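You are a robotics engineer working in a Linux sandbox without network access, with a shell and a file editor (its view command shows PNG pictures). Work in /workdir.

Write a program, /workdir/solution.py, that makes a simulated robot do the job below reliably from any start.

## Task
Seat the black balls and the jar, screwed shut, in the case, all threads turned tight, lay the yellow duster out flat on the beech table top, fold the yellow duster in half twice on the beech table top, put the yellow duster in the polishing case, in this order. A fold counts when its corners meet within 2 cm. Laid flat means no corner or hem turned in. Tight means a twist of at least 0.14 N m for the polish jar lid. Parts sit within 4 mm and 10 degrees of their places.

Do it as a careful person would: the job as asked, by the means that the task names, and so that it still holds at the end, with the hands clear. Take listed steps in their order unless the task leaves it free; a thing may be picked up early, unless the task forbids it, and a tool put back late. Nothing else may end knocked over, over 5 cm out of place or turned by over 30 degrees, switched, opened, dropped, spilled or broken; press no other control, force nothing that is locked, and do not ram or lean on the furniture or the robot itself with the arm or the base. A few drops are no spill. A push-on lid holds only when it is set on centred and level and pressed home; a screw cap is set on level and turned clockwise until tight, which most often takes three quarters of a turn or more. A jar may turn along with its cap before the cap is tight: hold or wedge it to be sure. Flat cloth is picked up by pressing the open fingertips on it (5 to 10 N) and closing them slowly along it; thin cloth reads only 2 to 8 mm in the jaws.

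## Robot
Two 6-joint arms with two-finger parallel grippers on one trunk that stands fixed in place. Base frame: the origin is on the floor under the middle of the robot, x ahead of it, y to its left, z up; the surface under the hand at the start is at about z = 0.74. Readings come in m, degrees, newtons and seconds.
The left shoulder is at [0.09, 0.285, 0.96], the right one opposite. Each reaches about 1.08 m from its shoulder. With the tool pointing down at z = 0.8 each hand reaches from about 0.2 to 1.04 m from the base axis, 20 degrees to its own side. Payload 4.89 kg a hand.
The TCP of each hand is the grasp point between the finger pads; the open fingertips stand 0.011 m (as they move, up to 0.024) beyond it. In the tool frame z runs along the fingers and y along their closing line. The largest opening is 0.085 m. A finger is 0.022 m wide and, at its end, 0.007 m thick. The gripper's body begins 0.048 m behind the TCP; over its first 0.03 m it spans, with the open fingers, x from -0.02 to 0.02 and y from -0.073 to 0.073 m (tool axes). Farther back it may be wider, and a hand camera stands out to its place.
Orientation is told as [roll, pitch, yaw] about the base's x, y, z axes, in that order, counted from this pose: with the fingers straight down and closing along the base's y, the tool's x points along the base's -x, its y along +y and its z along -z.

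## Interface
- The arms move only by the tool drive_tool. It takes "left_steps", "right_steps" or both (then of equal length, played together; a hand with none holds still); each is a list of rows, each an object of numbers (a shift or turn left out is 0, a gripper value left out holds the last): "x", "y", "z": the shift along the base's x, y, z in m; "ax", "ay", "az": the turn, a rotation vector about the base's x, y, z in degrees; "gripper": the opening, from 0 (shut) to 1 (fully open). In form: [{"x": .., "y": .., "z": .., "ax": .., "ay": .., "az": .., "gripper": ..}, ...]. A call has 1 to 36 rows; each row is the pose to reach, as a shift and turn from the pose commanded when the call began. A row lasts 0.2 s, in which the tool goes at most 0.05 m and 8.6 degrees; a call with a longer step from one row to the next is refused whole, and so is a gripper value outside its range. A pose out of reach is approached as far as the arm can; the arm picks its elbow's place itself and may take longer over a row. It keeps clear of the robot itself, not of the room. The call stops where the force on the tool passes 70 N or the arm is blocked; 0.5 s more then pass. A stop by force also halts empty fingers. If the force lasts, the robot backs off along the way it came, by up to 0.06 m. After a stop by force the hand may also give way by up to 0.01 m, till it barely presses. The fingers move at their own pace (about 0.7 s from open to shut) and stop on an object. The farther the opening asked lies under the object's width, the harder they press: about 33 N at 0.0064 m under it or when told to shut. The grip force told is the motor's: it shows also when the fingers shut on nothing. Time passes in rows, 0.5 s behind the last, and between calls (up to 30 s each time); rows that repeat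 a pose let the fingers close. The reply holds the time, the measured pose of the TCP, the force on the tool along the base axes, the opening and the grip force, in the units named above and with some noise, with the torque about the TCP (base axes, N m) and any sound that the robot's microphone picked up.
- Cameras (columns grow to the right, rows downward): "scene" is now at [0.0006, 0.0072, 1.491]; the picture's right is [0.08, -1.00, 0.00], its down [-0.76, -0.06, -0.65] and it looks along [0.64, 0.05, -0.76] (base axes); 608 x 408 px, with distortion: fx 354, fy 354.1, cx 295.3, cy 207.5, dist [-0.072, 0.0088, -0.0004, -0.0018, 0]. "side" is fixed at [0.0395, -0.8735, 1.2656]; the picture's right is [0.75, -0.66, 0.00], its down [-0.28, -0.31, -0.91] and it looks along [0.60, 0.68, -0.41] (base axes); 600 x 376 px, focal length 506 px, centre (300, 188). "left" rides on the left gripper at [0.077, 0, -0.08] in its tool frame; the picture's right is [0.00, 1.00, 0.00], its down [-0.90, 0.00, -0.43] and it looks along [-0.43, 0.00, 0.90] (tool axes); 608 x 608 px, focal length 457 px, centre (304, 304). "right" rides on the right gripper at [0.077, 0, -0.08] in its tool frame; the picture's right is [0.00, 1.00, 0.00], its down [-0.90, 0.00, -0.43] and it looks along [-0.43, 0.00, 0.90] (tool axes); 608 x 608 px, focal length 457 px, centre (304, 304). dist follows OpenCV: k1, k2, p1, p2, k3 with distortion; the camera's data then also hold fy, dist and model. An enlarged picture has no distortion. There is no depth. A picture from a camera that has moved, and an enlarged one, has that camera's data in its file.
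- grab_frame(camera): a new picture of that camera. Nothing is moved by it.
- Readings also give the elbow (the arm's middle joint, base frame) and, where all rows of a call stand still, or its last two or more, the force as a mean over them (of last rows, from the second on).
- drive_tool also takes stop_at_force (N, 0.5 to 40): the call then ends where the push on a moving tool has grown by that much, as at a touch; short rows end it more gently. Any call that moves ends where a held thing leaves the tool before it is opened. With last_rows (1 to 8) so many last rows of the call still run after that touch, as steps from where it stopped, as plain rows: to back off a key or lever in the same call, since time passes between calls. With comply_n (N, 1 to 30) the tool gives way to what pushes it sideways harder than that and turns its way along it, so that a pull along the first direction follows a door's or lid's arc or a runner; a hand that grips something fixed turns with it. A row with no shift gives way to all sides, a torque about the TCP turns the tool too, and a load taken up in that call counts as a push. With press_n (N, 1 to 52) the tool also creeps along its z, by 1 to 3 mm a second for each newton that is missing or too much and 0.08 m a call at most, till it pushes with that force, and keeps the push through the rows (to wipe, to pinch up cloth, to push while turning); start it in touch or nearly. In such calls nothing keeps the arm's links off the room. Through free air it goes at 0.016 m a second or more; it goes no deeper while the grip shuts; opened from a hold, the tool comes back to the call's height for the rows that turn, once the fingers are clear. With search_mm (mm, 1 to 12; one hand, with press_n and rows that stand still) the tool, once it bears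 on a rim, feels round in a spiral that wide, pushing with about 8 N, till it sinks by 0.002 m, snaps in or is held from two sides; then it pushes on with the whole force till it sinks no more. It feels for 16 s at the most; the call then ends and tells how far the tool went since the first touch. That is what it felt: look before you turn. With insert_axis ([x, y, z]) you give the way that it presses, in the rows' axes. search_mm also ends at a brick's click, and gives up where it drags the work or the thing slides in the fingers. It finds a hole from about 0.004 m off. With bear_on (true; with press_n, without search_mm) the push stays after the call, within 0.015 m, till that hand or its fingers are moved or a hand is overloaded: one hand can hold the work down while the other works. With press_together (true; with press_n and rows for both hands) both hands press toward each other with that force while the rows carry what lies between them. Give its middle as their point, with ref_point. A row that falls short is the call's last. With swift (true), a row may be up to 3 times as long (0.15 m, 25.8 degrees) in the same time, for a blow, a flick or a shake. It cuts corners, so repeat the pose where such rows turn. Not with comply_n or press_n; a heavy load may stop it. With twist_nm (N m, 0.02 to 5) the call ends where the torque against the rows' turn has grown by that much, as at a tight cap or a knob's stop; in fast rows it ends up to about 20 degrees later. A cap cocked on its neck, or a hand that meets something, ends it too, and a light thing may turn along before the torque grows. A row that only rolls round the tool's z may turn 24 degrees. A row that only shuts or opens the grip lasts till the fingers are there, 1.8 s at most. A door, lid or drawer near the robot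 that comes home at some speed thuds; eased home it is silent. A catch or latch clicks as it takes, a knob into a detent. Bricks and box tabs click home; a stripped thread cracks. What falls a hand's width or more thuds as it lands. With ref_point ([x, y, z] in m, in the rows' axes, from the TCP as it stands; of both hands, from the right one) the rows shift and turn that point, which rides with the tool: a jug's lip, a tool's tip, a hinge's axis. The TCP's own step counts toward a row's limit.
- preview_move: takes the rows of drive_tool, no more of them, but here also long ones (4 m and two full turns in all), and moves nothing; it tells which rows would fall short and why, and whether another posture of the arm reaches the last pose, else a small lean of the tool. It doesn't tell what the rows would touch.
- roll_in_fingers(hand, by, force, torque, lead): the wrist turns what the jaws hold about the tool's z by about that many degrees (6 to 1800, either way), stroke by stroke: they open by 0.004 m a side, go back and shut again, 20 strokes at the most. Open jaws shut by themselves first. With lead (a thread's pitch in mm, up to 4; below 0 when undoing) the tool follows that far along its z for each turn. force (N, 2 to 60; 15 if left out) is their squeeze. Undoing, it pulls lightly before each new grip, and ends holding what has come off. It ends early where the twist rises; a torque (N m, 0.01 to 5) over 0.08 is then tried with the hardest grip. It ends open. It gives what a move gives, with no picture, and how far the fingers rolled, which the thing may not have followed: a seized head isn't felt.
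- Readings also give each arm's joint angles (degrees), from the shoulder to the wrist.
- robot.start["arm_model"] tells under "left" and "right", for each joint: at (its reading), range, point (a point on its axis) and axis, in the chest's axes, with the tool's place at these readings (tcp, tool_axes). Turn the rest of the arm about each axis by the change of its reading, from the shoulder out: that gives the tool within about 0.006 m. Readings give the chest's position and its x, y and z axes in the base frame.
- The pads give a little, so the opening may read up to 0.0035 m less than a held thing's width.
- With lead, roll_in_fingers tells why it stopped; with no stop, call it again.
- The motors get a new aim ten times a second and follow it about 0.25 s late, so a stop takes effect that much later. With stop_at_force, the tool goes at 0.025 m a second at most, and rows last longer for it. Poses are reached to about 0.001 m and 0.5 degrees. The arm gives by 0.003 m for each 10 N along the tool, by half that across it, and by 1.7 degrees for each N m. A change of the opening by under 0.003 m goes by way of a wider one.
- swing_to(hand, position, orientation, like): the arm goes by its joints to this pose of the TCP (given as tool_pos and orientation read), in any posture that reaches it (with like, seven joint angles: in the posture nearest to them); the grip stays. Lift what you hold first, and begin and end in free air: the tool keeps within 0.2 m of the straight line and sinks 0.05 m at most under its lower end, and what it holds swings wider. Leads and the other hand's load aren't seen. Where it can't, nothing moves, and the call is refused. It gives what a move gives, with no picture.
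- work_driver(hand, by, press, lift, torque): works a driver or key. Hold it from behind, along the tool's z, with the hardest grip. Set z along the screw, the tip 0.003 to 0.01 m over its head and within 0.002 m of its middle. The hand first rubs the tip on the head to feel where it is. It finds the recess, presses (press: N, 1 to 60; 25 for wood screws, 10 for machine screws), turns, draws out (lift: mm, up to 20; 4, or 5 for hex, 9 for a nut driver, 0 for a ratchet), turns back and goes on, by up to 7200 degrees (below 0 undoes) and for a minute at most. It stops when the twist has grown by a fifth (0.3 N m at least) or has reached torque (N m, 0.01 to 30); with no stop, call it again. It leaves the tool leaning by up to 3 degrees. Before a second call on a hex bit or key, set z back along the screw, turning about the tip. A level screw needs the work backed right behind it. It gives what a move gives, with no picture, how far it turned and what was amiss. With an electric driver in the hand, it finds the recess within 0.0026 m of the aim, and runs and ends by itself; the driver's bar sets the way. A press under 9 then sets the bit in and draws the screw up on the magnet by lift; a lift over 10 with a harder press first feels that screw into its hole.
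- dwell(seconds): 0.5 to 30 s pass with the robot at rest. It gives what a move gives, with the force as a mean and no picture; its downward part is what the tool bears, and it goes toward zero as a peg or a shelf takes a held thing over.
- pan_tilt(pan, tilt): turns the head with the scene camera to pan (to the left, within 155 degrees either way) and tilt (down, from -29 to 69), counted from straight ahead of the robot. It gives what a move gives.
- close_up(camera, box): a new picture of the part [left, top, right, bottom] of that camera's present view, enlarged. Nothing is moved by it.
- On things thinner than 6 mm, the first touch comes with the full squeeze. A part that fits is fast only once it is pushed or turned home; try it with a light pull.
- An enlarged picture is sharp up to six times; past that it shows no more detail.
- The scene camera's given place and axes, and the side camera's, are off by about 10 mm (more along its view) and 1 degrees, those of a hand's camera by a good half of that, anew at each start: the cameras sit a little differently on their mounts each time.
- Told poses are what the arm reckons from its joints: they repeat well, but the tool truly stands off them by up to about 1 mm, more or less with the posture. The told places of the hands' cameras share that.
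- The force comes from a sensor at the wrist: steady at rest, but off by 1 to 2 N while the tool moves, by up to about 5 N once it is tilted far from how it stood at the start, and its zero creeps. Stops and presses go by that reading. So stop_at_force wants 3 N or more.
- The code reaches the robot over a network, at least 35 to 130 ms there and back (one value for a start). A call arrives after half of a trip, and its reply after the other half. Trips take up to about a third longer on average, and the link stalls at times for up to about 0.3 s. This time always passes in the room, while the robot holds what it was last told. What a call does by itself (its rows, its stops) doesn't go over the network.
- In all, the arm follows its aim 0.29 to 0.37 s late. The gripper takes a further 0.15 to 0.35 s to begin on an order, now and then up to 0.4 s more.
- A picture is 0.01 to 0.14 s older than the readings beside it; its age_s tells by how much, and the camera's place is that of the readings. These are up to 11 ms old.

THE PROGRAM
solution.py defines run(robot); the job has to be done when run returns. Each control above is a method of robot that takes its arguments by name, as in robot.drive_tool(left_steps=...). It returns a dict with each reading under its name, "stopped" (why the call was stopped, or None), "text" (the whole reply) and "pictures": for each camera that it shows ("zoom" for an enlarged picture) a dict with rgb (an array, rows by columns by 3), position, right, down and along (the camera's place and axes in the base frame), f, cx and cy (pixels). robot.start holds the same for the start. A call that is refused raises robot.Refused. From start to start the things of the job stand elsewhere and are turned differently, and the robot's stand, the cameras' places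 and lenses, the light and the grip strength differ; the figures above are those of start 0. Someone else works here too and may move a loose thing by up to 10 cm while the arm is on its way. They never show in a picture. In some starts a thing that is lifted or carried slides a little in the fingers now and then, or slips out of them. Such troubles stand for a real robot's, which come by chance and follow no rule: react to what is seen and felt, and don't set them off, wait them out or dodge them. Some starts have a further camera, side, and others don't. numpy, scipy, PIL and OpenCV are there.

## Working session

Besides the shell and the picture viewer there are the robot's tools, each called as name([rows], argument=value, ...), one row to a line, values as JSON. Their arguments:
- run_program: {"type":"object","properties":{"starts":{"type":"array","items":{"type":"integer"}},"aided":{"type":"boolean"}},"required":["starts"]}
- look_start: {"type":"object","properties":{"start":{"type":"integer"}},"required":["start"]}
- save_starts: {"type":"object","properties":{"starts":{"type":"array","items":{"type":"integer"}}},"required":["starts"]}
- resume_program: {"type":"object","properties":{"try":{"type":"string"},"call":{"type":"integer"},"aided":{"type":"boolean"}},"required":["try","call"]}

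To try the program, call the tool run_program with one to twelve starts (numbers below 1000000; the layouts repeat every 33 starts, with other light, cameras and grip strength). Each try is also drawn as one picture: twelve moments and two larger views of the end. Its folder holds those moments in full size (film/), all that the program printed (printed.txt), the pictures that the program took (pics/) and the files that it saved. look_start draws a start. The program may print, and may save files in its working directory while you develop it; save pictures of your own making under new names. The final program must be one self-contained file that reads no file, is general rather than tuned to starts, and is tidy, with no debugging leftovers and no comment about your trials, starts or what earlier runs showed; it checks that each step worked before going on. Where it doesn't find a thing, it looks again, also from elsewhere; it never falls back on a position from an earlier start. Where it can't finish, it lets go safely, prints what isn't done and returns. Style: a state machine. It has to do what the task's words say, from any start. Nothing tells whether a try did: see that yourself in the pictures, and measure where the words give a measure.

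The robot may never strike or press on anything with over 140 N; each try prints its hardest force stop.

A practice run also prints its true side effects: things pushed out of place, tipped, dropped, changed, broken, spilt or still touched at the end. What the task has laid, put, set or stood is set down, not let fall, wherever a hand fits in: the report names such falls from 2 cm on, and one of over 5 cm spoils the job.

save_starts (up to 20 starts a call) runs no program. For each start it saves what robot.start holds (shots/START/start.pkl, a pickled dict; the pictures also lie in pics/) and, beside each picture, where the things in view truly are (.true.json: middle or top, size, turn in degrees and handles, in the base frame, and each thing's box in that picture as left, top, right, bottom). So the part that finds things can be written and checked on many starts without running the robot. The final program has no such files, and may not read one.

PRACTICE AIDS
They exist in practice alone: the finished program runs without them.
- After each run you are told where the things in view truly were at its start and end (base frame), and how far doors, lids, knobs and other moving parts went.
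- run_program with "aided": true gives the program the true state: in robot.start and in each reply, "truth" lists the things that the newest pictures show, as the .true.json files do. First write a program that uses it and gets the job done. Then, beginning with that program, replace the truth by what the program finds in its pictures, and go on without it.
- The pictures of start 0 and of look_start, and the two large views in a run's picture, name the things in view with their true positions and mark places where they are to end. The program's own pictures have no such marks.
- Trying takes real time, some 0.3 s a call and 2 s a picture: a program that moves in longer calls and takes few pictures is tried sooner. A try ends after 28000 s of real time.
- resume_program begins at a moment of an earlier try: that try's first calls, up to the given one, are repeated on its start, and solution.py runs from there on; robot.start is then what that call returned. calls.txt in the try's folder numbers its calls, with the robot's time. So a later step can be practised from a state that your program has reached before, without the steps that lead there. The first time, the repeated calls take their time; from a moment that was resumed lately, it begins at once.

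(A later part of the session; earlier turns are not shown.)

```bash
cd /workdir; cat src/e_duster.py src/f_bench.py src/g_parts.py
```

```text
# ---------------------------------------------------------------- the duster in pictures

Tip = namedtuple("Tip", "point inward merit")
# For no, one and two folds: the least and the most for the short and the long sides, and the deepest dent at a corner.
NEAT = (((0.284, 0.284), (0.304, 0.304), 0.009),
        ((0.138, 0.255), (0.153, 0.305), 0.012),
        ((0.137, 0.137), (0.156, 0.156), 0.014))


def duster_mask(plan):
    tint = plan.yellow - plan.red
    possible = plan.seen & (plan.red > -0.25) & (plan.light > -2.0)
    surely = tint[possible & (tint > 0.28)]
    return possible & (tint > (np.clip(0.35 * np.median(surely), 0.14, 0.25) if len(surely) else 0.25))


def line_through(points):
    """The middle of a run of points, its direction from first to last, and their scatter about that line."""
    middle = points.mean(axis=0)
    _, spread, axes = np.linalg.svd(points - middle, full_matrices=False)
    return middle, axes[0] * np.sign(axes[0] @ (points[-1] - points[0])), spread[1] / np.sqrt(len(points))


def crossing(first, second):
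    along = np.linalg.lstsq(np.c_[first[1], -second[1]], second[0] - first[0], rcond=None)[0][0]
    return first[0] + along * first[1]


class Shape:
    """The outline of the duster as it lies."""

    def __init__(self, outline):
        self.outline = resampled(ndimage.gaussian_filter1d(outline, 1.0, axis=0, mode="wrap"), 0.001)
        self.centre = centroid(outline)
        self.cover = area(outline) / DUSTER_SIDE ** 2

    def run(self, index, first, last):
        return self.outline[(index + np.arange(first, last, np.sign(last - first))) % len(self.outline)]

    def tips(self):
        """The outline's points; the merit of each tells how much it looks like a corner of the cloth."""
        back, ahead = (np.roll(self.outline, shift, axis=0) - self.outline for shift in (12, -12))
        bend = np.linalg.norm(back + ahead, axis=1)
        tips = []
        for index in np.flatnonzero((bend > 0.006) & (bend == ndimage.maximum_filter1d(bend, 17, mode="wrap"))):
            point, inward = self.outline[index], unit(back[index] + ahead[index])
            if depth_in(self.outline, point + 0.004 * inward) > 0:
                sides = line_through(self.run(index, -4, -32)), line_through(self.run(index, 4, 32))
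                angle = np.degrees(np.arccos(np.clip(sides[0][1] @ sides[1][1], -1, 1)))
                flaws = [(angle - 88) / 16, distance(crossing(*sides), point) / 0.005,
                         (sides[0][2] + sides[1][2]) / 0.002]
                tips.append(Tip(point, inward, 1 / (1 + np.sum(np.square(flaws)))))
        return tips

    def corners(self):
        """The corners of the four-sided figure that the outline's sides follow, anticlockwise."""
        frame, half = box_around(self.outline, 0.0)
        local = frame.to_local(self.outline) / half
        sides = []
        for angle in (0, 90, 180, 270):
            out, along = local @ heading(angle), abs(local @ heading(angle + 90))
            sides.append(line_through(self.outline[(out > along) & (along < 0.8)]))
        return np.array([crossing(sides[i], sides[(i + 1) % 4]) for i in range(4)])

    def is_folded(self, folds):
        """Whether this is the outline of the duster laid flat and then neatly halved so many times."""
        if not 0.85 < self.cover * 2 ** folds < 1.2:
            return False
        corners = self.corners()
        sides = np.sort(np.linalg.norm(corners - np.roll(corners, 1, axis=0), axis=1))
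        dent = max(-depth_in(self.outline, corner) for corner in corners)
        DBG.note(sides=sides, dent=dent)  #DBG
        least, most, deepest = NEAT[folds]
        return dent < deepest and (sides[::2] > least).all() and (sides[1::2] < most).all()


def find_duster(view, centre, half=0.34, scale=0.001):
    """The duster's shape in a view and whether all of it shows, or None."""
    plan = Plan(view, centre, half, scale, height=0.002)
    blobs = plan.blobs(duster_mask(plan), speck=0.003, crack=0.003)
    if not blobs or area(blobs[0]) < 0.003:
        return None
    hidden = cv2.morphologyEx((~plan.seen | (plan.light < -0.7) & (plan.yellow < -0.12)).astype(np.uint8),
                              cv2.MORPH_OPEN, plan.disc(0.012))
    shape = Shape(blobs[0])
    shape.whole = plan.at(cv2.dilate(hidden, plan.disc(0.008)), shape.outline).sum() < 8
    return shape



# ---------------------------------------------------------------- looking about

class Bench:
    """What is known of the table and the case, and the ways to look at them."""

    def __init__(self, rig):
        self.rig = rig
        self.table = self.half = self.case = None
        self.views = []
        self.calibrated = set()

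    def find_table(self, attempt):
        rig = self.rig
        views = [View(rig.robot.start["pictures"]["scene"])]
        if attempt:
            for pan in (-50, 50, 0):
                rig.call("pan_tilt", pan=pan, tilt=58 - 8 * attempt)
                views.append(View(rig.call("grab_frame", camera="scene")["pictures"]["scene"]))
        found = find_table(views)
        if found is None:
            raise Setback("the table is not in sight")
        self.table, self.half = found
        rig.facing = self.table.angle

    def on_table(self, point, margin):
        """The nearest point that lies this far inside the table's edges."""
        limit = self.half - margin
        return self.table.to_base(np.clip(self.table.to_local(point), -limit, limit))

    def calibrate(self, attempt):
        """Finds how each hand camera sits, from the grain of the table seen from five sides."""
        rig = self.rig
        for hand in [hand for hand in HANDS if hand not in self.calibrated]:
            arm = rig.arms[hand]
            way = heading(bearing(self.table.origin - arm.base[:2]) + 15 * (0, 1, -1)[attempt % 3])
            spot = above(self.on_table(arm.base[:2] + (0.55 + 0.04 * attempt) * way, 0.14), 0.0)
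            out = arm.azimuth(spot)
            shots = []
            for turn, reach, lean in ((0, 0.36, (0, 0)), (-75, 0.28, (0, 12)), (0, 0.27, (-15, 0)),
                                      (10, 0.30, (14, 0)), (75, 0.28, (0, -12))):
                view = rig.look(hand, spot, reach, out + turn, Frame((0, 0), out).to_base(lean))
                shots.append((view.picture, rig.pose(hand)))
            mount = find_mount(shots, spot)
            if mount is None:
                raise Setback(f"the {hand} camera's pictures do not agree")
            rig.mounts[hand] = mount
            self.calibrated.add(hand)

    def nearer_hand(self, point):
        return min(HANDS, key=lambda hand: distance(self.rig.arms[hand].base[:2], point[:2]))

    def overview(self, point, reach, turn=0.0, lean=0.0):
        """A view of a point of the table by the nearer hand, turned and leaning outward by so much."""
        hand = self.nearer_hand(point)
        azimuth = self.rig.arms[hand].azimuth(point)
        return self.rig.look(hand, above(point, 0.0), reach, azimuth + turn, lean * heading(azimuth))

    def survey(self, attempt=0):
        """Takes pictures of the whole table top, and finds its edges and the case in them."""
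        spots = np.array([[-0.4, 0.55], [-0.4, -0.05], [-0.4, -0.6]]) + 0.15 * heading(120 * attempt) * (attempt > 0)
        self.views = [self.overview(spot, 0.55) for spot in self.table.to_base(spots * self.half)]
        self.table, self.half = find_table(self.views) or (self.table, self.half)
        case = next(filter(None, (find_case(view, self.table) for view in self.views[::-1])), None)
        if case is None:
            raise Setback("the case is not in sight")
        self.case = case

    def search_views(self):
        """Yields views of the table: those at hand, then new ones, then closer ones from other sides."""
        yield from self.views[::-1]
        self.survey()
        yield from self.views[::-1]
        for along, depth in itertools.product(np.linspace(-0.8, 0.8, 5), (-0.55, 0.4)):
            yield self.overview(self.table.to_base(self.half * (depth, along)), 0.36, turn=60 * np.sign(depth))

    def see_case(self):
        """Measures the case anew; returns a close view of its seats."""
        for _ in range(2):
            view = self.overview(self.case.to_base(POCKET_AT - (0.015, 0)), 0.26)
            case, clarity = fit_case(view, self.case)
            DBG.log("case", case.origin, case.angle, clarity); DBG.pics[-1]["tag"] = "case"  #DBG
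            if clarity > 0.33:
                self.case = case
                return view
            self.survey()
        raise Setback("the case's rims do not show")


# ---------------------------------------------------------------- balls, jar and lid

Grasp = namedtuple("Grasp", "hand yaw seat_yaw pitch offset room")
STROKE, TIGHT = 40, 0.28


class Packer:
    """Seats the balls and the jar in the case and screws the lid on."""

    def __init__(self, bench):
        self.bench, self.rig = bench, bench.rig

    def seats(self, part):
        return self.bench.case.to_base(SOCKETS_AT if part is BALL else [POCKET_AT])

    def free_seats(self, view, part):
        return [seat for seat in self.seats(part)
                if all(distance(place, seat) > 0.003 for place in find_marks(view, part, seat, 0.04, part.seated))]

    def loose(self, view, part, centre, half):
        """The places, as (x, y, height of the foot), of such parts that are not in their seats."""
        bench, places = self.bench, []
        for seen in find_marks(view, part, centre, half):
            pixel = view.project(above(seen, part.mark))
            local = bench.case.to_local(view.ground(pixel, CASE_HEIGHT + part.mark))
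            if (abs(local - TRAY_AT) < TRAY_HALF).all():
                foot = CASE_FLOOR
            elif (abs(local) < CASE_HALF).all():
                foot = CASE_HEIGHT
            else:
                foot = REST_LIFT if part is BALL and on_rest(view, seen) else 0.0
            place = view.ground(pixel, foot + part.mark)
            in_seat = cdist([view.ground(pixel, part.seated + part.mark)], self.seats(part)).min() < 0.003
            if not in_seat and distance(bench.on_table(place, 0.0), place) < 0.01:
                places.append(np.r_[place, foot])
        return places

    def find(self, part):
        """A loose part's place, with a close view of it."""
        bench = self.bench
        for wide in bench.search_views():
            for rough in self.loose(wide, part, wide.ground(wide.centre), 0.5):
                view = bench.overview(rough, 0.26)
                DBG.pics[-1]["tag"] = "find " + part.name  #DBG
                places = self.loose(view, part, rough, 0.14)
                if places:
                    return places[0], view
        raise Setback(f"no loose {part.name} is in sight")

    @staticmethod
    def holding(part, place, yaw, pitch, offset=0.0):
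        """The pose in which the fingers hold a part whose foot is at this place."""
        tips = above(place[:2] + offset * heading(yaw), place[2] + part.tips + FINGER_HALF_WIDTH * np.sin(np.radians(pitch)))
        return pose_with(UP * tip_length(part.width), tips, yaw, pitch * heading(yaw))

    def room_around(self, part, place, view):
        """A function that tells how far points lie from whatever stands beside a part."""
        case = self.bench.case
        plan = Plan(view, place, 0.1, 0.001, place[2] + 0.006)
        body = np.vstack([above(ring(place, part.width * 0.58 + 0.004), place[2] + rise) for rise in (0, part.height)])
        others = plan.seen & ((abs(plan.red - 0.05) > 0.18) | (abs(plan.yellow - 0.02) > 0.22)) & (plan.red > -0.5)
        others &= ~plan.inside(hull(view.ground(view.project(body), place[2] + 0.006)))
        others = ndimage.binary_opening(others | (plan.red < -0.5) & (place[2] != REST_LIFT), iterations=2)
        if place[2] + part.tips < CASE_HEIGHT:
            tray = plan.inside(case.to_base(TRAY_AT + rectangle(TRAY_HALF)))
            others |= plan.inside(case.to_base(rectangle(CASE_HALF))) & ~tray
        room = (ndimage.distance_transform_edt(~others) - ndimage.distance_transform_edt(others)) * plan.scale
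        return lambda points: plan.at(room, points)

    def plan_grasp(self, part, place, seat, view):
        """The grasp that has room for the fingers and reaches both the part and its seat with the least pitch."""
        room, case = self.room_around(part, place, view), self.bench.case
        fingers = np.array([(x, side * (part.width / 2 + y)) for x in np.linspace(-1, 1, 5) * FINGER_HALF_WIDTH
                            for y in (0.002, 0.008, 0.014, 0.02) for side in (1, -1)])
        corner, step = (jar_corner(view, place[:2], place[2]), 60) if part is JAR else (case.angle, 15)
        choices = []
        for (hand, arm), angle in itertools.product(self.rig.arms.items(), range(0, 360, step)):
            turn = wrap(corner + angle - arm.azimuth(place))
            yaw, seat_yaw = arm.azimuth(place) + turn, arm.azimuth(seat) + wrap(case.angle - arm.azimuth(seat), 60)
            stations = [(place, yaw)] + [(seat, seat_yaw + swing * (part is LID)) for swing in (-STROKE, STROKE)]
            pitch = next((pitch for pitch in range(0, 31, 2) if all(
                arm.spare(raised(self.holding(part, *station, pitch), rise)) >= 0
                for station in stations for rise in (0, 0.06))), None)
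            if pitch is not None:
                for offset in (0.0, 0.0065, -0.0065) if part is BALL else (0.0,):
                    clear = room(Frame(place[:2], yaw).to_base(fingers + (offset, 0))).min()
                    cost = pitch / 10 + abs(turn) / 120 + distance(arm.base[:2], seat[:2]) + 220 * abs(offset)
                    choices.append((cost - 200 * min(clear, 0.015) + 5 * (clear <= 0),
                                    Grasp(hand, yaw, seat_yaw, pitch, offset, clear)))
        if not choices:
            raise Setback(f"the {part.name} is out of reach")
        return min(choices)[1]

    def pick(self, part, seat):
        """Closes a hand on a loose part; returns the grasp and the part's place."""
        rig = self.rig
        place, view = self.find(part)
        grasp = self.plan_grasp(part, place, seat, view)
        hand = grasp.hand
        DBG.log("grasp", part.name, place, *grasp)  #DBG
        rig.travel({hand: raised(self.holding(part, place, grasp.yaw, grasp.pitch), 0.06)}, width=part.width + 0.016)
        places = self.loose(rig.view(hand), part, place, 0.06)
        DBG.pics[-1]["tag"] = "hover " + part.name; DBG.log("hover", *places)  #DBG
        if not places or distance(places[0], place) > 0.004:
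            raise Setback(f"the {part.name} is no longer where it was seen")
        pose = self.holding(part, places[0], grasp.yaw, grasp.pitch, grasp.offset)
        rig.move(hand, raised(pose, 0.03), pace=0.02)
        if rig.follow({hand: [pose]}, pace=0.004, stop_at_force=5):
            if rig.pose(hand)[2] > pose[2] + 0.004:
                raise Setback(f"the fingers met something beside the {part.name}")
            rig.move(hand, raised(rig.pose(hand), 0.001))
        rig.grip([hand], part.width + 0.006, part.width, 0, 0)
        self.check_hold(hand, part)
        return grasp, places[0]

    def check_hold(self, hand, part):
        if not -0.0045 < self.rig.width(hand) - part.width < 0.003:
            raise Setback(f"the {part.name} is not held as it should be")

    def carry(self, part, grasp, place, goal):
        """Takes a held part from its place to another, gently and just clear of what may stand on the way."""
        rig, case = self.rig, self.bench.case
        tall = [(socket, BALL_RADIUS, BALL.seated + BALL.height) for socket in SOCKETS_AT]
        tall += [] if part is JAR else [(POCKET_AT, 0.025, JAR.seated + JAR_HEIGHT)]

        def clearance(local):
            heights = [height for centre, radius, height in tall
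                       if distance(local, centre) < radius + part.width / 2 + 0.035]
            jar_may_be_loose = part is BALL and (abs(local) > CASE_HALF - 0.01).any()
            return max(max(heights, default=CASE_HEIGHT) + 0.007, (JAR_HEIGHT + 0.003) * jar_may_be_loose)

        points = np.linspace(place[:2], goal[:2], int(distance(place[:2], goal[:2]) / 0.015) + 2)
        yaws = np.linspace(rig.pose(grasp.hand)[3], grasp.seat_yaw, len(points))
        stations = [(np.r_[point, clearance(case.to_local(point))], yaw) for point, yaw in zip(points, yaws)]
        way = [self.holding(part, *station, grasp.pitch, grasp.offset) for station in [*stations, (goal, yaws[-1])]]
        rig.move(grasp.hand, *way, pace=0.016)
        self.check_hold(grasp.hand, part)

    def bring(self, part, seat, rim):
        """Picks a part up and holds it just over its seat's rim; one that has slid is set aside instead."""
        goal = np.r_[seat, rim + 0.005]
        grasp, place = self.pick(part, goal)
        before = self.rig.view(grasp.hand)
        DBG.pics[-1]["tag"] = "held " + part.name  #DBG
        self.carry(part, grasp, place, goal)
        slide = slide_between(before, self.rig.view(grasp.hand), above(ring(place, part.radius + 0.002), place[2] + part.mark))
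        DBG.pics[-1]["tag"] = "brought " + part.name  #DBG
        if slide > 4.5 and part is not BALL:
            self.set_aside(part, grasp, seat)
            raise Setback(f"the {part.name} slid in the fingers")
        return grasp

    def set_aside(self, part, grasp, seat):
        """Stands a part in the tray, where it can be gripped anew."""
        self.carry(part, grasp, seat, np.r_[self.bench.case.to_base(TRAY_AT + (0.03, 0)), CASE_FLOOR + 0.015])
        self.rig.touch(grasp.hand, 0.025)
        self.leave(grasp.hand, part)

    def leave(self, hand, part):
        rig = self.rig
        rig.grip([hand], part.width + 0.004, part.width + 0.014)
        rig.move(hand, raised(rig.pose(hand), 0.04), pace=0.02)

    def seat_balls(self):
        """Seats one ball; tells whether both were in already."""
        free = self.free_seats(self.bench.see_case(), BALL)
        if free:
            hand = self.bring(BALL, free[0], CASE_HEIGHT).hand
            self.rig.touch(hand, 0.03)
            self.leave(hand, BALL)
        return not free

    def seat_jar(self):
        """Seats the jar; tells whether it was in already."""
        rig = self.rig
        free = self.free_seats(self.bench.see_case(), JAR)
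        if not free:
            return True
        grasp = self.bring(JAR, free[0], CASE_HEIGHT)
        hand, home = grasp.hand, self.holding(JAR, np.r_[free[0], JAR.seated], grasp.seat_yaw, grasp.pitch)
        rig.touch(hand, 0.025, force=12)
        DBG.log("jar over home", rig.pose(hand)[:3] - home[:3])  #DBG
        if rig.pose(hand)[2] > home[2] + 0.006:
            rig.call("drive_tool", **{hand + "_steps": [{"z": 0.0}] * 4}, press_n=12, search_mm=4, insert_axis=[0, 0, -1])
            DBG.log("jar over home", rig.pose(hand)[:3] - home[:3])  #DBG
        if rig.pose(hand)[2] > home[2] + 0.008:
            self.set_aside(JAR, grasp, place_of(TIP, rig.pose(hand)))
            raise Setback("the jar does not enter its pocket")
        self.leave(hand, JAR)
        return False

    def swing(self, grasp, seat, turn, **options):
        """Swings the hand round the jar's axis until it is turned this far from its middle posture."""
        yaws = np.linspace(self.rig.pose(grasp.hand)[3], grasp.seat_yaw + turn, 15)[1:]
        way = [self.holding(LID, np.r_[seat, LID.seated + 0.001], yaw, grasp.pitch) for yaw in yaws]
        return self.rig.follow({grasp.hand: way}, **options)

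    def stroke(self, grasp, seat, sense):
        """Grips the lid anew and turns it, clockwise for a sense of -1; tells how far, and if it came to a stop."""
        rig, hand = self.rig, grasp.hand
        rig.grip([hand], LID.width + 0.012)
        self.swing(grasp, seat, -sense * STROKE)
        rig.grip([hand], LID.width, 0)
        self.check_hold(hand, LID)
        start = rig.pose(hand)[3]
        stopped = self.swing(grasp, seat, sense * STROKE, press_n=6, insert_axis=[0, 0, -1], twist_nm=0.3 + 0.12 * sense)
        return abs(rig.pose(hand)[3] - start), bool(stopped)

    def tighten(self, grasp, seat):
        """Turns the lid on slowly, pressing so that the case stays put; tells whether the twist came to be tight."""
        lever = above(seat, LID.seated) - self.rig.pose(grasp.hand)[:3]
        rows = [{"az": -max(row, 0.0)} for row in range(-8, 19)]
        stopped = self.rig.call("drive_tool", **{grasp.hand + "_steps": rows}, ref_point=lever.tolist(),
                                press_n=16, insert_axis=[0, 0, -1], twist_nm=TIGHT)["stopped"]
        return "torque" in (stopped or "")

    def screw_lid(self):
        """Sets the lid on the jar, which the pocket keeps from turning, and screws it tight."""
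        rig = self.rig
        view = self.bench.see_case()
        seat, on_jar = self.seats(LID)[0], not self.free_seats(view, LID)
        if on_jar:
            place = np.r_[seat, LID.seated]
            grasp = self.plan_grasp(LID, place, place, view)
            rig.travel({grasp.hand: self.holding(LID, place, grasp.seat_yaw, grasp.pitch)}, 0.14, LID.width + 0.02)
        else:
            grasp = self.bring(LID, seat, JAR.seated + JAR_HEIGHT)
            rig.touch(grasp.hand, 0.014, force=8)
        turned = 0.0
        for _ in range(10):
            turn, stopped = self.stroke(grasp, seat, -1)
            turned += turn
            DBG.log("turned", turned, stopped)  #DBG
            if stopped and self.tighten(grasp, seat):
                break
        else:
            raise Setback("the lid does not come tight")
        if turned < 150 and not on_jar:
            for _ in range(int(turned / (2 * STROKE)) + 2):
                self.stroke(grasp, seat, 1)
            raise Setback("the lid came to a stop too early")
        self.leave(grasp.hand, LID)
        return not self.free_seats(self.bench.see_case(), LID)
```

```bash
cd /workdir; cat src/h_fingers.py src/j_job.py src/dbg.py
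```

```text
# ---------------------------------------------------------------- handling cloth

# A hold closes the fingers along a bearing: astride a point or, with a sweep, one finger from that point to the other.
# It then takes the point through its stops: rows of x, y, height over the table, turn, and lean in x and y.
Hold = namedtuple("Hold", "point closing sweep stops")
Move = namedtuple("Move", "cost routes")
PINCH_FORCE, STROKE_FORCE = 7, 4
EDGE_WIDTH = 0.045
P = dict(depth=0.015, skim=1.8, g=20, lift=0.015, brink=70, tilt=35, short=0.007, foldw=0.034, sd=0.011, sw=0.065, sh=0.043)  #DBG


def stop(point, height, turn=0.0, lean=(0.0, 0.0)):
    return np.r_[point, height, turn, lean]


def carried(point, first, way):
    """The stops of a point that rides with a frame through a list of frames and heights."""
    turns = np.unwrap([0] + [frame.angle - first.angle for frame, _ in way], period=360)[1:]
    return [stop(frame.to_base(first.to_local(point)), height, turn) for (frame, height), turn in zip(way, turns)]


def cheapest(moves):
    return min(filter(None, moves), key=lambda move: move.cost, default=None)


def lower_tip(yaw, lean, width):
    """The end, in tool axes, of the lower pad of a hand that leans along its closing line."""
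    return np.array([0.0, -np.sign(heading(yaw + 90) @ lean) * width / 2, tip_length(width)])


class Fingers:
    """Plans and makes the moves of one or both hands on cloth."""

    def __init__(self, rig):
        self.rig = rig

    def postures(self, hand, hold, slack, tilts):
        """The poses in which a hand can begin a hold, each with its cost and the tilt that it keeps."""
        arm, postures = self.rig.arms[hand], []
        azimuths = [arm.azimuth(point) for point in (hold.point, hold.stops[-1])]
        for turn, side, tilt in itertools.product(range(-slack, slack + 1, 15), (90, -90), tilts):
            yaw = azimuths[0] + wrap(hold.closing + side + turn - azimuths[0])
            wound = max(abs(yaw - azimuths[0]), abs(yaw + hold.stops[-1][3] - azimuths[1]))
            middle = above(hold.point + hold.sweep / 2 * heading(hold.closing + turn), 0.0)
            pose = arm.pitching(TIP, middle, yaw, tilt) if wound < 155 else None
            if pose is not None:
                postures.append((abs(turn) / 25 + np.linalg.norm(pose[4:]) / 20 + (wound / 140) ** 3, pose, tilt))
        return postures

    def route(self, hand, hold, first, tilt):
        """A hold's poses: open, closed, and through its stops; None if one is out of reach."""
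        arm, line = self.rig.arms[hand], heading(first[3] + 90)
        sweep = hold.sweep * np.sign(line @ heading(hold.closing))
        poses = [first, shifted(first, sweep / 2 * line)]
        for x, y, height, turn, *lean in divided(hold.stops):
            yaw = first[3] + turn
            point = above((x, y) + sweep * heading(yaw + 90), height)
            if height < 0.021 and not any(lean):
                pose = arm.pitching(TIP, point, yaw, tilt, 44)
            else:
                pose = arm.leaning(TIP, point, yaw, lean + tilt * heading(yaw), 76)
            if pose is None or np.linalg.norm(pose[4:]) > 50 + 60 * height:
                return None
            poses.append(pose)
        return [raised(pose, FINGER_HALF_WIDTH * np.sin(np.radians(np.linalg.norm(pose[4:])))) for pose in poses]

    def plan(self, holds, slack=0):
        """The cheapest move that gives one or two holds to the hands, or None."""
        tilts = (0,) if len(holds) == 1 else (0, 10, -10, 20, -20)
        postures = {(hand, index): self.postures(hand, hold, slack, tilts)
                    for hand in HANDS for index, hold in enumerate(holds)}

        @functools.cache
        def route(hand, index, choice):
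            return self.route(hand, holds[index], *postures[hand, index][choice][1:])

        def best(hands):
            options = [[(posture[0], hand, index, choice) for choice, posture in enumerate(postures[hand, index])]
                       for index, hand in enumerate(hands)]
            for picks in sorted(itertools.product(*options), key=lambda picks: sum(pick[0] for pick in picks))[:250]:
                routes = {pick[1]: route(*pick[1:]) for pick in picks}
                if all(routes.values()) and (len(holds) == 1 or all(
                        self.rig.gap(dict(zip(routes, poses))) > 0.02 for poses in zip(*routes.values()))):
                    leans = [distance(poses[-1][4:], hold.stops[-1][4:]) for poses, hold in zip(routes.values(), holds)]
                    return Move(sum(pick[0] for pick in picks) + sum(leans) / 30, routes)
            return None

        return cheapest(map(best, itertools.permutations(HANDS, len(holds))))

    def edge_plan(self, approach, stops):
        """A move that leads the lower fingertip under an edge and takes that through some stops, or None."""
        moves, lean = [], stops[0][4:]
        for hand, arm in self.rig.arms.items():
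            yaw = arm.azimuth(approach[0]) + wrap(bearing(lean) + 90 - arm.azimuth(approach[0]), 180)
            route = [pose_with(lower_tip(yaw, lean, EDGE_WIDTH), point, yaw, lean) for point in approach]
            route += [pose_with(TIP, above(row, row[2]), yaw + row[3], row[4:]) for row in divided(stops, 2)]
            spare = min(map(arm.spare, route))
            if spare > 0 and min(math.hypot(*joint[:2]) for joint in arm.wrist(route[0])) > TRUNK_ROOM:
                moves.append(Move(-spare, {hand: route}))
        return cheapest(moves)

    def slide_plan(self, start, end, turn):
        """A move that keeps both open fingertips on the table from one point to another, or None."""
        moves = []
        for (hand, arm), roll in itertools.product(self.rig.arms.items(), range(-60, 61, 15)):
            yaw = arm.azimuth(start) + roll - turn / 2
            route = [arm.pitching(UP * tip_length(0.08), above(point, 0.0), angle)
                     for point, angle in ((start, yaw), (end, yaw + turn))]
            if all(pose is not None for pose in route):
                moves.append(Move(sum(np.linalg.norm(pose[4:]) for pose in route) / 25 + abs(roll) / 300, {hand: route}))
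        return cheapest(moves)

    def hover(self, poses, width, height=0.12):
        """Brings the hands over these poses."""
        self.rig.travel({hand: self.rig.arms[hand].lifted(pose, height) for hand, pose in poses.items()}, height, width)

    def press(self, hands, force, depth=0.035):
        for hand in hands:
            self.rig.touch(hand, depth)
        self.rig.call("drive_tool", **{hand + "_steps": [{"z": 0.0}] * 5 for hand in hands}, press_n=force)

    def land(self, move, width, force, floor=0.0):
        """Presses the fingertips on the cloth where a move begins; it may lie this high over the table."""
        if move is None:
            raise Setback("the duster lies out of reach")
        poses = {hand: raised(route[0], floor) for hand, route in move.routes.items()}
        self.hover(poses, width)
        self.rig.move_all({hand: [raised(pose, 0.04), raised(pose, 0.014)] for hand, pose in poses.items()}, pace=0.025)
        self.press(poses, force, floor + 0.035)

    def rub(self, shifts, widths, force):
        """Takes the pressed fingertips slowly from one opening to another while the hands shift."""
        shares, steps = np.r_[np.linspace(0, 1, 12), 1], {}
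        for hand, shift in shifts.items():
            pose = self.rig.pose(hand)
            steps[hand + "_steps"] = [self.rig.row(pose, shifted(pose, late * shift), np.interp(share, (0, 1), widths))
                                      for late, share in itertools.pairwise(shares)]
        self.rig.call("drive_tool", **steps, press_n=force)

    def begin(self, move, widths, force, floor=0.0):
        self.land(move, widths[0], force, floor)
        self.rub({hand: route[1] - route[0] for hand, route in move.routes.items()}, widths, force)
        self.rig.follow({hand: [raised(self.rig.pose(hand), 0.007)] for hand in move.routes}, pace=0.002)

    def pinch(self, move, width, floor=0.0):
        self.begin(move, (width, 0.0), PINCH_FORCE, floor)
        self.check_hold(move.routes)

    def check_hold(self, hands):
        DBG.widths(hands)  #DBG
        if min(map(self.rig.width, hands)) < 0.0013:
            raise Setback("the fingers have no hold of the duster")

    def clamp(self, move):
        """Brings the lower finger up under an overhanging edge, and takes hold."""
        (hand, route), = move.routes.items()
        self.hover({hand: route[0]}, EDGE_WIDTH)
        self.rig.move(hand, raised(route[0], 0.04), route[0], pace=0.02)
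        self.rig.move(hand, *route[1:3], pace=0.007)
        self.close_down(hand)

    def close_down(self, hand):
        """Shuts the upper finger on the lower one, which keeps its place."""
        pose = self.rig.pose(hand)
        yaw, lean = pose[3], pose[4:]
        anchor = raised(place_of(lower_tip(yaw, lean, EDGE_WIDTH), pose), 0.001)
        rows = [self.rig.row(pose, pose_with(lower_tip(yaw, lean, width), anchor, yaw, lean), width)
                for width in np.r_[np.linspace(EDGE_WIDTH, 0, 10), 0, 0]]
        self.rig.call("drive_tool", **{hand + "_steps": rows})
        self.check_hold([hand])

    def slide(self, move):
        self.land(move, 0.08, STROKE_FORCE + 1, floor=0.01)
        (hand, (start, end)), = move.routes.items()
        self.rig.follow({hand: [shifted(self.rig.pose(hand), end - start)]}, pace=0.012, turn_pace=5,
                        press_n=STROKE_FORCE + 1)
        self.withdraw([hand])

    def carry(self, move, first=2, last=None, pace=0.025):
        self.rig.move_all({hand: route[first:last] for hand, route in move.routes.items()}, pace=pace)
        if last:
            self.check_hold(move.routes)

    def stretch(self, move, slack):
        """Draws the hands apart until the held hem is taut; returns the move, widened to match."""
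        rig = self.rig
        poses = {hand: rig.pose(hand) for hand in HANDS}
        out = {hand: unit(place_of(TIP, poses[hand]) - place_of(TIP, poses[OTHER[hand]])) for hand in HANDS}
        taut = rig.follow({hand: [shifted(poses[hand], out[hand] * slack / 2)] for hand in HANDS},
                          pace=0.002, stop_at_force=3)
        gain = distance(rig.pose("left")[:3], poses["left"][:3]) - 0.004 * bool(taut)
        return move._replace(routes={hand: [shifted(pose, gain * out[hand]) for pose in route]
                                     for hand, route in move.routes.items()})

    def outward(self, hand, centre):
        """The way along the fingers' closing line that leads away from a point."""
        pose = self.rig.pose(hand)
        line = heading(pose[3] + 90)
        return line * np.sign(line @ (place_of(TIP, pose)[:2] - centre))

    def withdraw(self, hands):
        rig = self.rig
        rig.follow({hand: [rig.arms[hand].lifted(rig.pose(hand), 0.1)] for hand in hands}, pace=0.02)

    def brush_off(self, hands, centre, length=0.045, rise=0.0):
        """Opens the fingers a little and draws them outward off the cloth, which lays the held part down."""
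        rig = self.rig
        rig.follow({hand: [raised(rig.pose(hand), rise / 3)] * 3 for hand in hands}, width=0.016)
        ends = {hand: shifted(rig.pose(hand), np.r_[length * self.outward(hand, centre), rise]) for hand in hands}
        rig.follow({hand: [rig.arms[hand].lifted(end, 0)] for hand, end in ends.items()}, pace=0.01)
        self.withdraw(hands)

    def unpinch(self, shifts, width, pull=None):
        """Presses the hands down and opens them as they shift, then drags the cloth on: this draws pinched folds flat."""
        rig, force = self.rig, STROKE_FORCE + 1
        self.press(shifts, force)
        self.rub(shifts, (0.004, width), force)
        if pull is not None:
            rig.follow({hand: [shifted(rig.pose(hand), pull)] for hand in shifts}, pace=0.012, press_n=force)
        self.withdraw(shifts)


# ---------------------------------------------------------------- the state machine

class State(enum.Enum):
    """The states, each with what it sees to and how often it may be entered."""
    FIND_TABLE = ("finding the table", 4)
    CALIBRATE = ("measuring the hand cameras", 5)
    SURVEY = ("finding the case", 5)
    BALLS = ("seating the balls", 16)
    JAR = ("seating the jar", 14)
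    LID = ("screwing the jar shut", 10)
    INSPECT = ("looking at the duster", 90)
    SPREAD = ("laying the duster flat", 55)
    FOLD_ONCE = ("the first fold", 10)
    FOLD_TWICE = ("the second fold", 12)
    STOW = ("putting the duster in the case", 16)
    CHECK = ("the last check", 5)
    DONE = ("nothing", 1)


class Job:
    """Runs the states; each has a method of its name that makes one attempt and returns the next state."""

    def __init__(self, robot):
        self.rig = Rig(robot)
        self.bench = Bench(self.rig)
        self.packer, self.folder = Packer(self.bench), Folder(self.bench)
        self.shape = None

    def find_table(self, attempt):
        self.bench.find_table(attempt)
        return State.CALIBRATE

    def calibrate(self, attempt):
        self.bench.calibrate(attempt)
        return State.SURVEY

    def survey(self, attempt):
        self.bench.survey(attempt)
        return State.BALLS

    def balls(self, _):
        return State.JAR if self.packer.seat_balls() else State.BALLS

    def jar(self, _):
        return State.LID if self.packer.seat_jar() else State.JAR

    def lid(self, _):
        return State.INSPECT if self.packer.screw_lid() else State.LID

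    def inspect(self, _):
        folder = self.folder
        self.shape = folder.see()
        if not self.shape.is_folded(folder.folds):
            return State.SPREAD
        if folder.folds == 2:
            return State.CHECK if folder.is_stowed(self.shape) else State.STOW
        if min(map(folder.room_by_case, self.shape.outline[::10])) < 0.005:
            return State.SPREAD
        return State.FOLD_TWICE if folder.folds else State.FOLD_ONCE

    def spread(self, _):
        self.folder.spread(self.shape)
        return State.INSPECT

    def fold_once(self, _):
        self.folder.fold_once(self.shape)
        return State.INSPECT

    def fold_twice(self, _):
        self.folder.fold_twice(self.shape)
        return State.INSPECT

    def stow(self, _):
        self.bench.see_case()
        self.folder.stow(self.shape)
        return State.INSPECT

    def check(self, _):
        view = self.bench.see_case()
        if self.packer.free_seats(view, BALL):
            return State.BALLS
        return State.JAR if self.packer.free_seats(view, LID) else State.DONE

    def let_go(self):
        """Sets down whatever the hands still hold, the duster well inside the table, and lifts them clear."""
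        rig = self.rig
        holding = [hand for hand in HANDS if rig.width(hand) > 0.0005 and rig.readings[hand + "_grip_force"] > 5]
        with contextlib.suppress(Setback, rig.robot.Refused):
            poses = {hand: rig.pose(hand) for hand in holding if rig.width(hand) < 0.008}
            if any(pose[2] > TABLE_Z + 0.04 for pose in poses.values()):
                middle = np.mean([pose[:2] for pose in poses.values()], axis=0)
                shift = self.bench.on_table(middle, 0.24) - middle
                rig.travel({hand: rig.arms[hand].lifted(np.r_[above(pose[:2] + shift, 0), pose[3], 0, 0], 0.09)
                            for hand, pose in poses.items()}, 0.3)
        for hand in HANDS:
            with contextlib.suppress(rig.robot.Refused):
                if hand in holding:
                    rig.touch(hand, rig.pose(hand)[2] - TABLE_Z)
        for hand in HANDS:
            with contextlib.suppress(rig.robot.Refused):
                if rig.pose(hand)[2] < TABLE_Z + 0.1:
                    rig.follow({hand: [raised(rig.pose(hand), 0.002)] * 3}, width=rig.width(hand) + 0.016)
                    self.folder.fingers.withdraw([hand])

    def run(self):
        state, visits = State.FIND_TABLE, Counter()
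        state = getattr(self, "first", state)  #DBG
        while state is not State.DONE and visits[state] < state.value[1]:
            visits[state] += 1
            DBG.log("STATE", state.name); DBG.hook(self, state)  #DBG
            try:
                state = getattr(self, state.name.lower())(visits[state] - 1)
            except (Setback, self.rig.robot.Refused) as trouble:
                print(f"Setback in {state.value[0]}: {trouble}")
                DBG.note(setback=str(trouble))  #DBG
                self.let_go()
        with contextlib.suppress(Setback, self.rig.robot.Refused):
            self.rig.travel({})
        print("The job is done." if state is State.DONE else f"Not done: {state.value[0]} and what follows it.")


def run(robot):
    Job(robot).run()

class _Dbg:
    def __init__(s):
        import time
        s.time=time; s.t0=time.time(); s.n=0; s.pics=[]; s.f=None; s.rig=None; s.tag=''; s.snaps={}; s.on=False
    def log(s,*a):
        if not s.on: return
        if s.f is None: s.f=open('log.txt','w')
        def f(x):
            if isinstance(x,np.ndarray): return str(np.round(x.astype(float),4).tolist())
            if isinstance(x,(float,np.floating)): return '%.4f'%x
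            return str(x)
        s.f.write('#%d t%s '%(s.n,s.rig.readings['time'] if s.rig else 0)+' '.join(f(x) for x in a)+'\n'); s.f.flush()
    def call(s,rig,name,args,reply):
        s.rig=rig; s.n+=1; s.on=True
        if name in('grab_frame','close_up'):
            for c,p in reply['pictures'].items():
                q=dict(p); q['rgb']=cv2.imencode('.png',p['rgb'])[1]
                cam=args['camera']
                s.pics.append(dict(n=s.n,tag=s.tag,cam=cam,pic=q,pose=rig.pose(cam) if cam in HANDS else None,mount=rig.mounts[cam].copy() if cam in HANDS else None,truth=reply.get('truth'),t=rig.readings['time']))
            s.log('  .',name,args,'pic',len(s.pics)-1)
        else:
            hs=[h for h in HANDS if h+'_steps' in args or args.get('hand')==h]
            s.log('  .',name,{k:(len(v) if 'steps' in k else v) for k,v in args.items()},*[x for h in hs for x in (h[0],np.round(rig.pose(h),4)[:3],np.round(rig.pose(h)[3:],1),'w',rig.width(h),'g',rig.readings[h+'_grip_force'],'F',rig.force(h),'Tz',rig.readings[h+'_ft_torque'][2])],'|'.join(l for l in reply['text'].split('\n') if not l.startswith(('time','left_','right_','chest','head','left joints','right joints')))[:330])
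    def hook(s,*a): pass
    def truth(s,name,key='centre'):
        return [t for t in (s.rig.readings.get('truth') or []) if t['name']==name and key in t]
    def cloth(s,tag):
        for t in s.truth('yellow duster'): s.log('TRUE',tag,t['own_corners'],'open',t['lies_open'],'top',t['top_z'],{k:v for k,v in t.items() if k not in('own_corners','lies_open','top_z','name','centre','corners','box')})
    def snap(s,f):
        b=f.bench; fr=lambda x:x and (x.origin.tolist(),x.angle)
        s.snaps[s.n]=dict(folds=f.folds,table=fr(b.table),half=b.half.tolist(),case=fr(b.case),site=fr(f.site),place=None if f.place is None else f.place.tolist(),mounts={h:m.tolist() for h,m in b.rig.mounts.items()},model=b.rig.readings['arm_model'])
    def save(s):
        import pickle
        s.log('real seconds',s.time.time()-s.t0,'cpu',s.time.process_time())
        pickle.dump(s.pics,open('pics.pkl','wb')); pickle.dump(s.snaps,open('snaps.pkl','wb'))
DBG=_Dbg()
_K={0: [0.62, 0.368, 0.743, 0.08], 1: [0.674, 0.459, 0.743, 0.08], 2: [0.786, 0.46, 0.793, 0.13], 3: [0.77, 0.311, 0.843, 0.03], 4: [0.774, 0.408, 0.793, 0.08], 5: [0.658, 0.503, 0.793, 0.13], 6: [0.647, 0.259, 0.693, -0.02], 7: [0.69, 0.392, 0.743, 0.03], 8: [0.831, 0.384, 0.843, 0.03], 9: [0.693, 0.479, 0.743, 0.08], 10: [0.912, -0.26, 0.688, -0.504], 11: [0.645, 0.368, 0.743, 0.03], 12: [0.776, 0.351, 0.793, 0.03], 13: [0.79, 0.256, 0.893, -0.12], 14: [0.801, 0.355, 0.843, 0.08], 15: [0.78, 0.345, 0.793, -0.02], 16: [0.67, 0.233, 0.743, -0.07], 17: [0.577, 0.387, 0.643, 0.03], 18: [0.696, 0.377, 0.843, 0.03], 19: [0.682, 0.378, 0.743, 0.03], 20: [0.851, 0.407, 0.893, 0.13], 21: [0.577, 0.402, 0.693, 0.08], 22: [0.745, 0.397, 0.793, 0.08], 23: [0.611, 0.491, 0.743, 0.18], 24: [0.85, 0.206, 0.893, -0.12], 25: [0.857, 0.317, 0.893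, -0.02], 26: [0.657, 0.451, 0.793, 0.13], 27: [0.666, 0.38, 0.743, 0.13], 28: [0.823, 0.329, 0.843, 0.03], 29: [0.717, 0.453, 0.743, 0.13], 30: [0.717, 0.471, 0.743, 0.13], 31: [0.896, 0.485, 0.943, 0.13], 32: [0.694, 0.302, 0.743, -0.07]}
def WHICH(robot):
    T=robot.start['truth']; q=[t['centre'][:2] for t in T if t['name']=='yellow duster'][0]+[(t.get('centre') or t['top'])[:2] for t in T if t['name']=='beech table top'][0]
    return min(_K,key=lambda k:distance(_K[k],q))
def RESTORE(robot,sn):
    robot.start.setdefault('arm_model',sn['model'])
    r=robot.dwell(seconds=0.5)
    for k,v in r.items(): robot.start.setdefault(k,v)
    rig=Rig(robot); DBG.rig=rig; DBG.on=True; b=Bench(rig); f=Folder(b)
    b.table=Frame(*sn['table']); b.half=np.array(sn['half']); b.case=Frame(*sn['case']); rig.facing=b.table.angle
    f.site=sn['site'] and Frame(*sn['site']); f.place=sn['place'] and np.array(sn['place'])
    rig.mounts={h:np.array(m) for h,m in sn['mounts'].items()}; b.calibrated=set(HANDS)
    f.folds=sn.get('folds',0)
    return rig,b,f
DBG.seen={}; DBG.flips={}
def _note(**k): DBG.seen.update(k); DBG.log('NOTE',*[x for a,b in k.items() for x in (a,np.array(b) if isinstance(b,list) else b)])
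DBG.note=_note
def _widths(hands): DBG.log("NOTE widths",*[DBG.rig.width(h) for h in hands]); DBG.seen.setdefault('widths',[]).append([DBG.rig.width(h) for h in hands])
def _pic(hand,tag): DBG.rig.view(hand); DBG.pics[-1]['tag']=tag; DBG.cloth(tag)
DBG.widths=_widths; DBG.pic=_pic
def _zoom(point,cam='scene',half=0.2,lab=''):
    rig=DBG.rig
    if cam not in DBG.flips: DBG.flips[cam]=View(rig.call('grab_frame',camera=cam)['pictures'][cam]); DBG.pics[-1]['tag']='x'
    v=DBG.flips[cam]; q=above(point,0.02); u=v.project(q); r=half*v.picture['f']/distance(q,v.picture['position']); H,W=v.rgb.shape[:2]
    rig.call('close_up',camera=cam,box=[int(max(0,u[0]-r)),int(max(0,u[1]-.7*r)),int(min(W-1,u[0]+r)),int(min(H-1,u[1]+.7*r))]); DBG.pics[-1].update(tag='zoom',lab=lab); DBG.cloth('zoom '+lab)
DBG.zoom=_zoom
```

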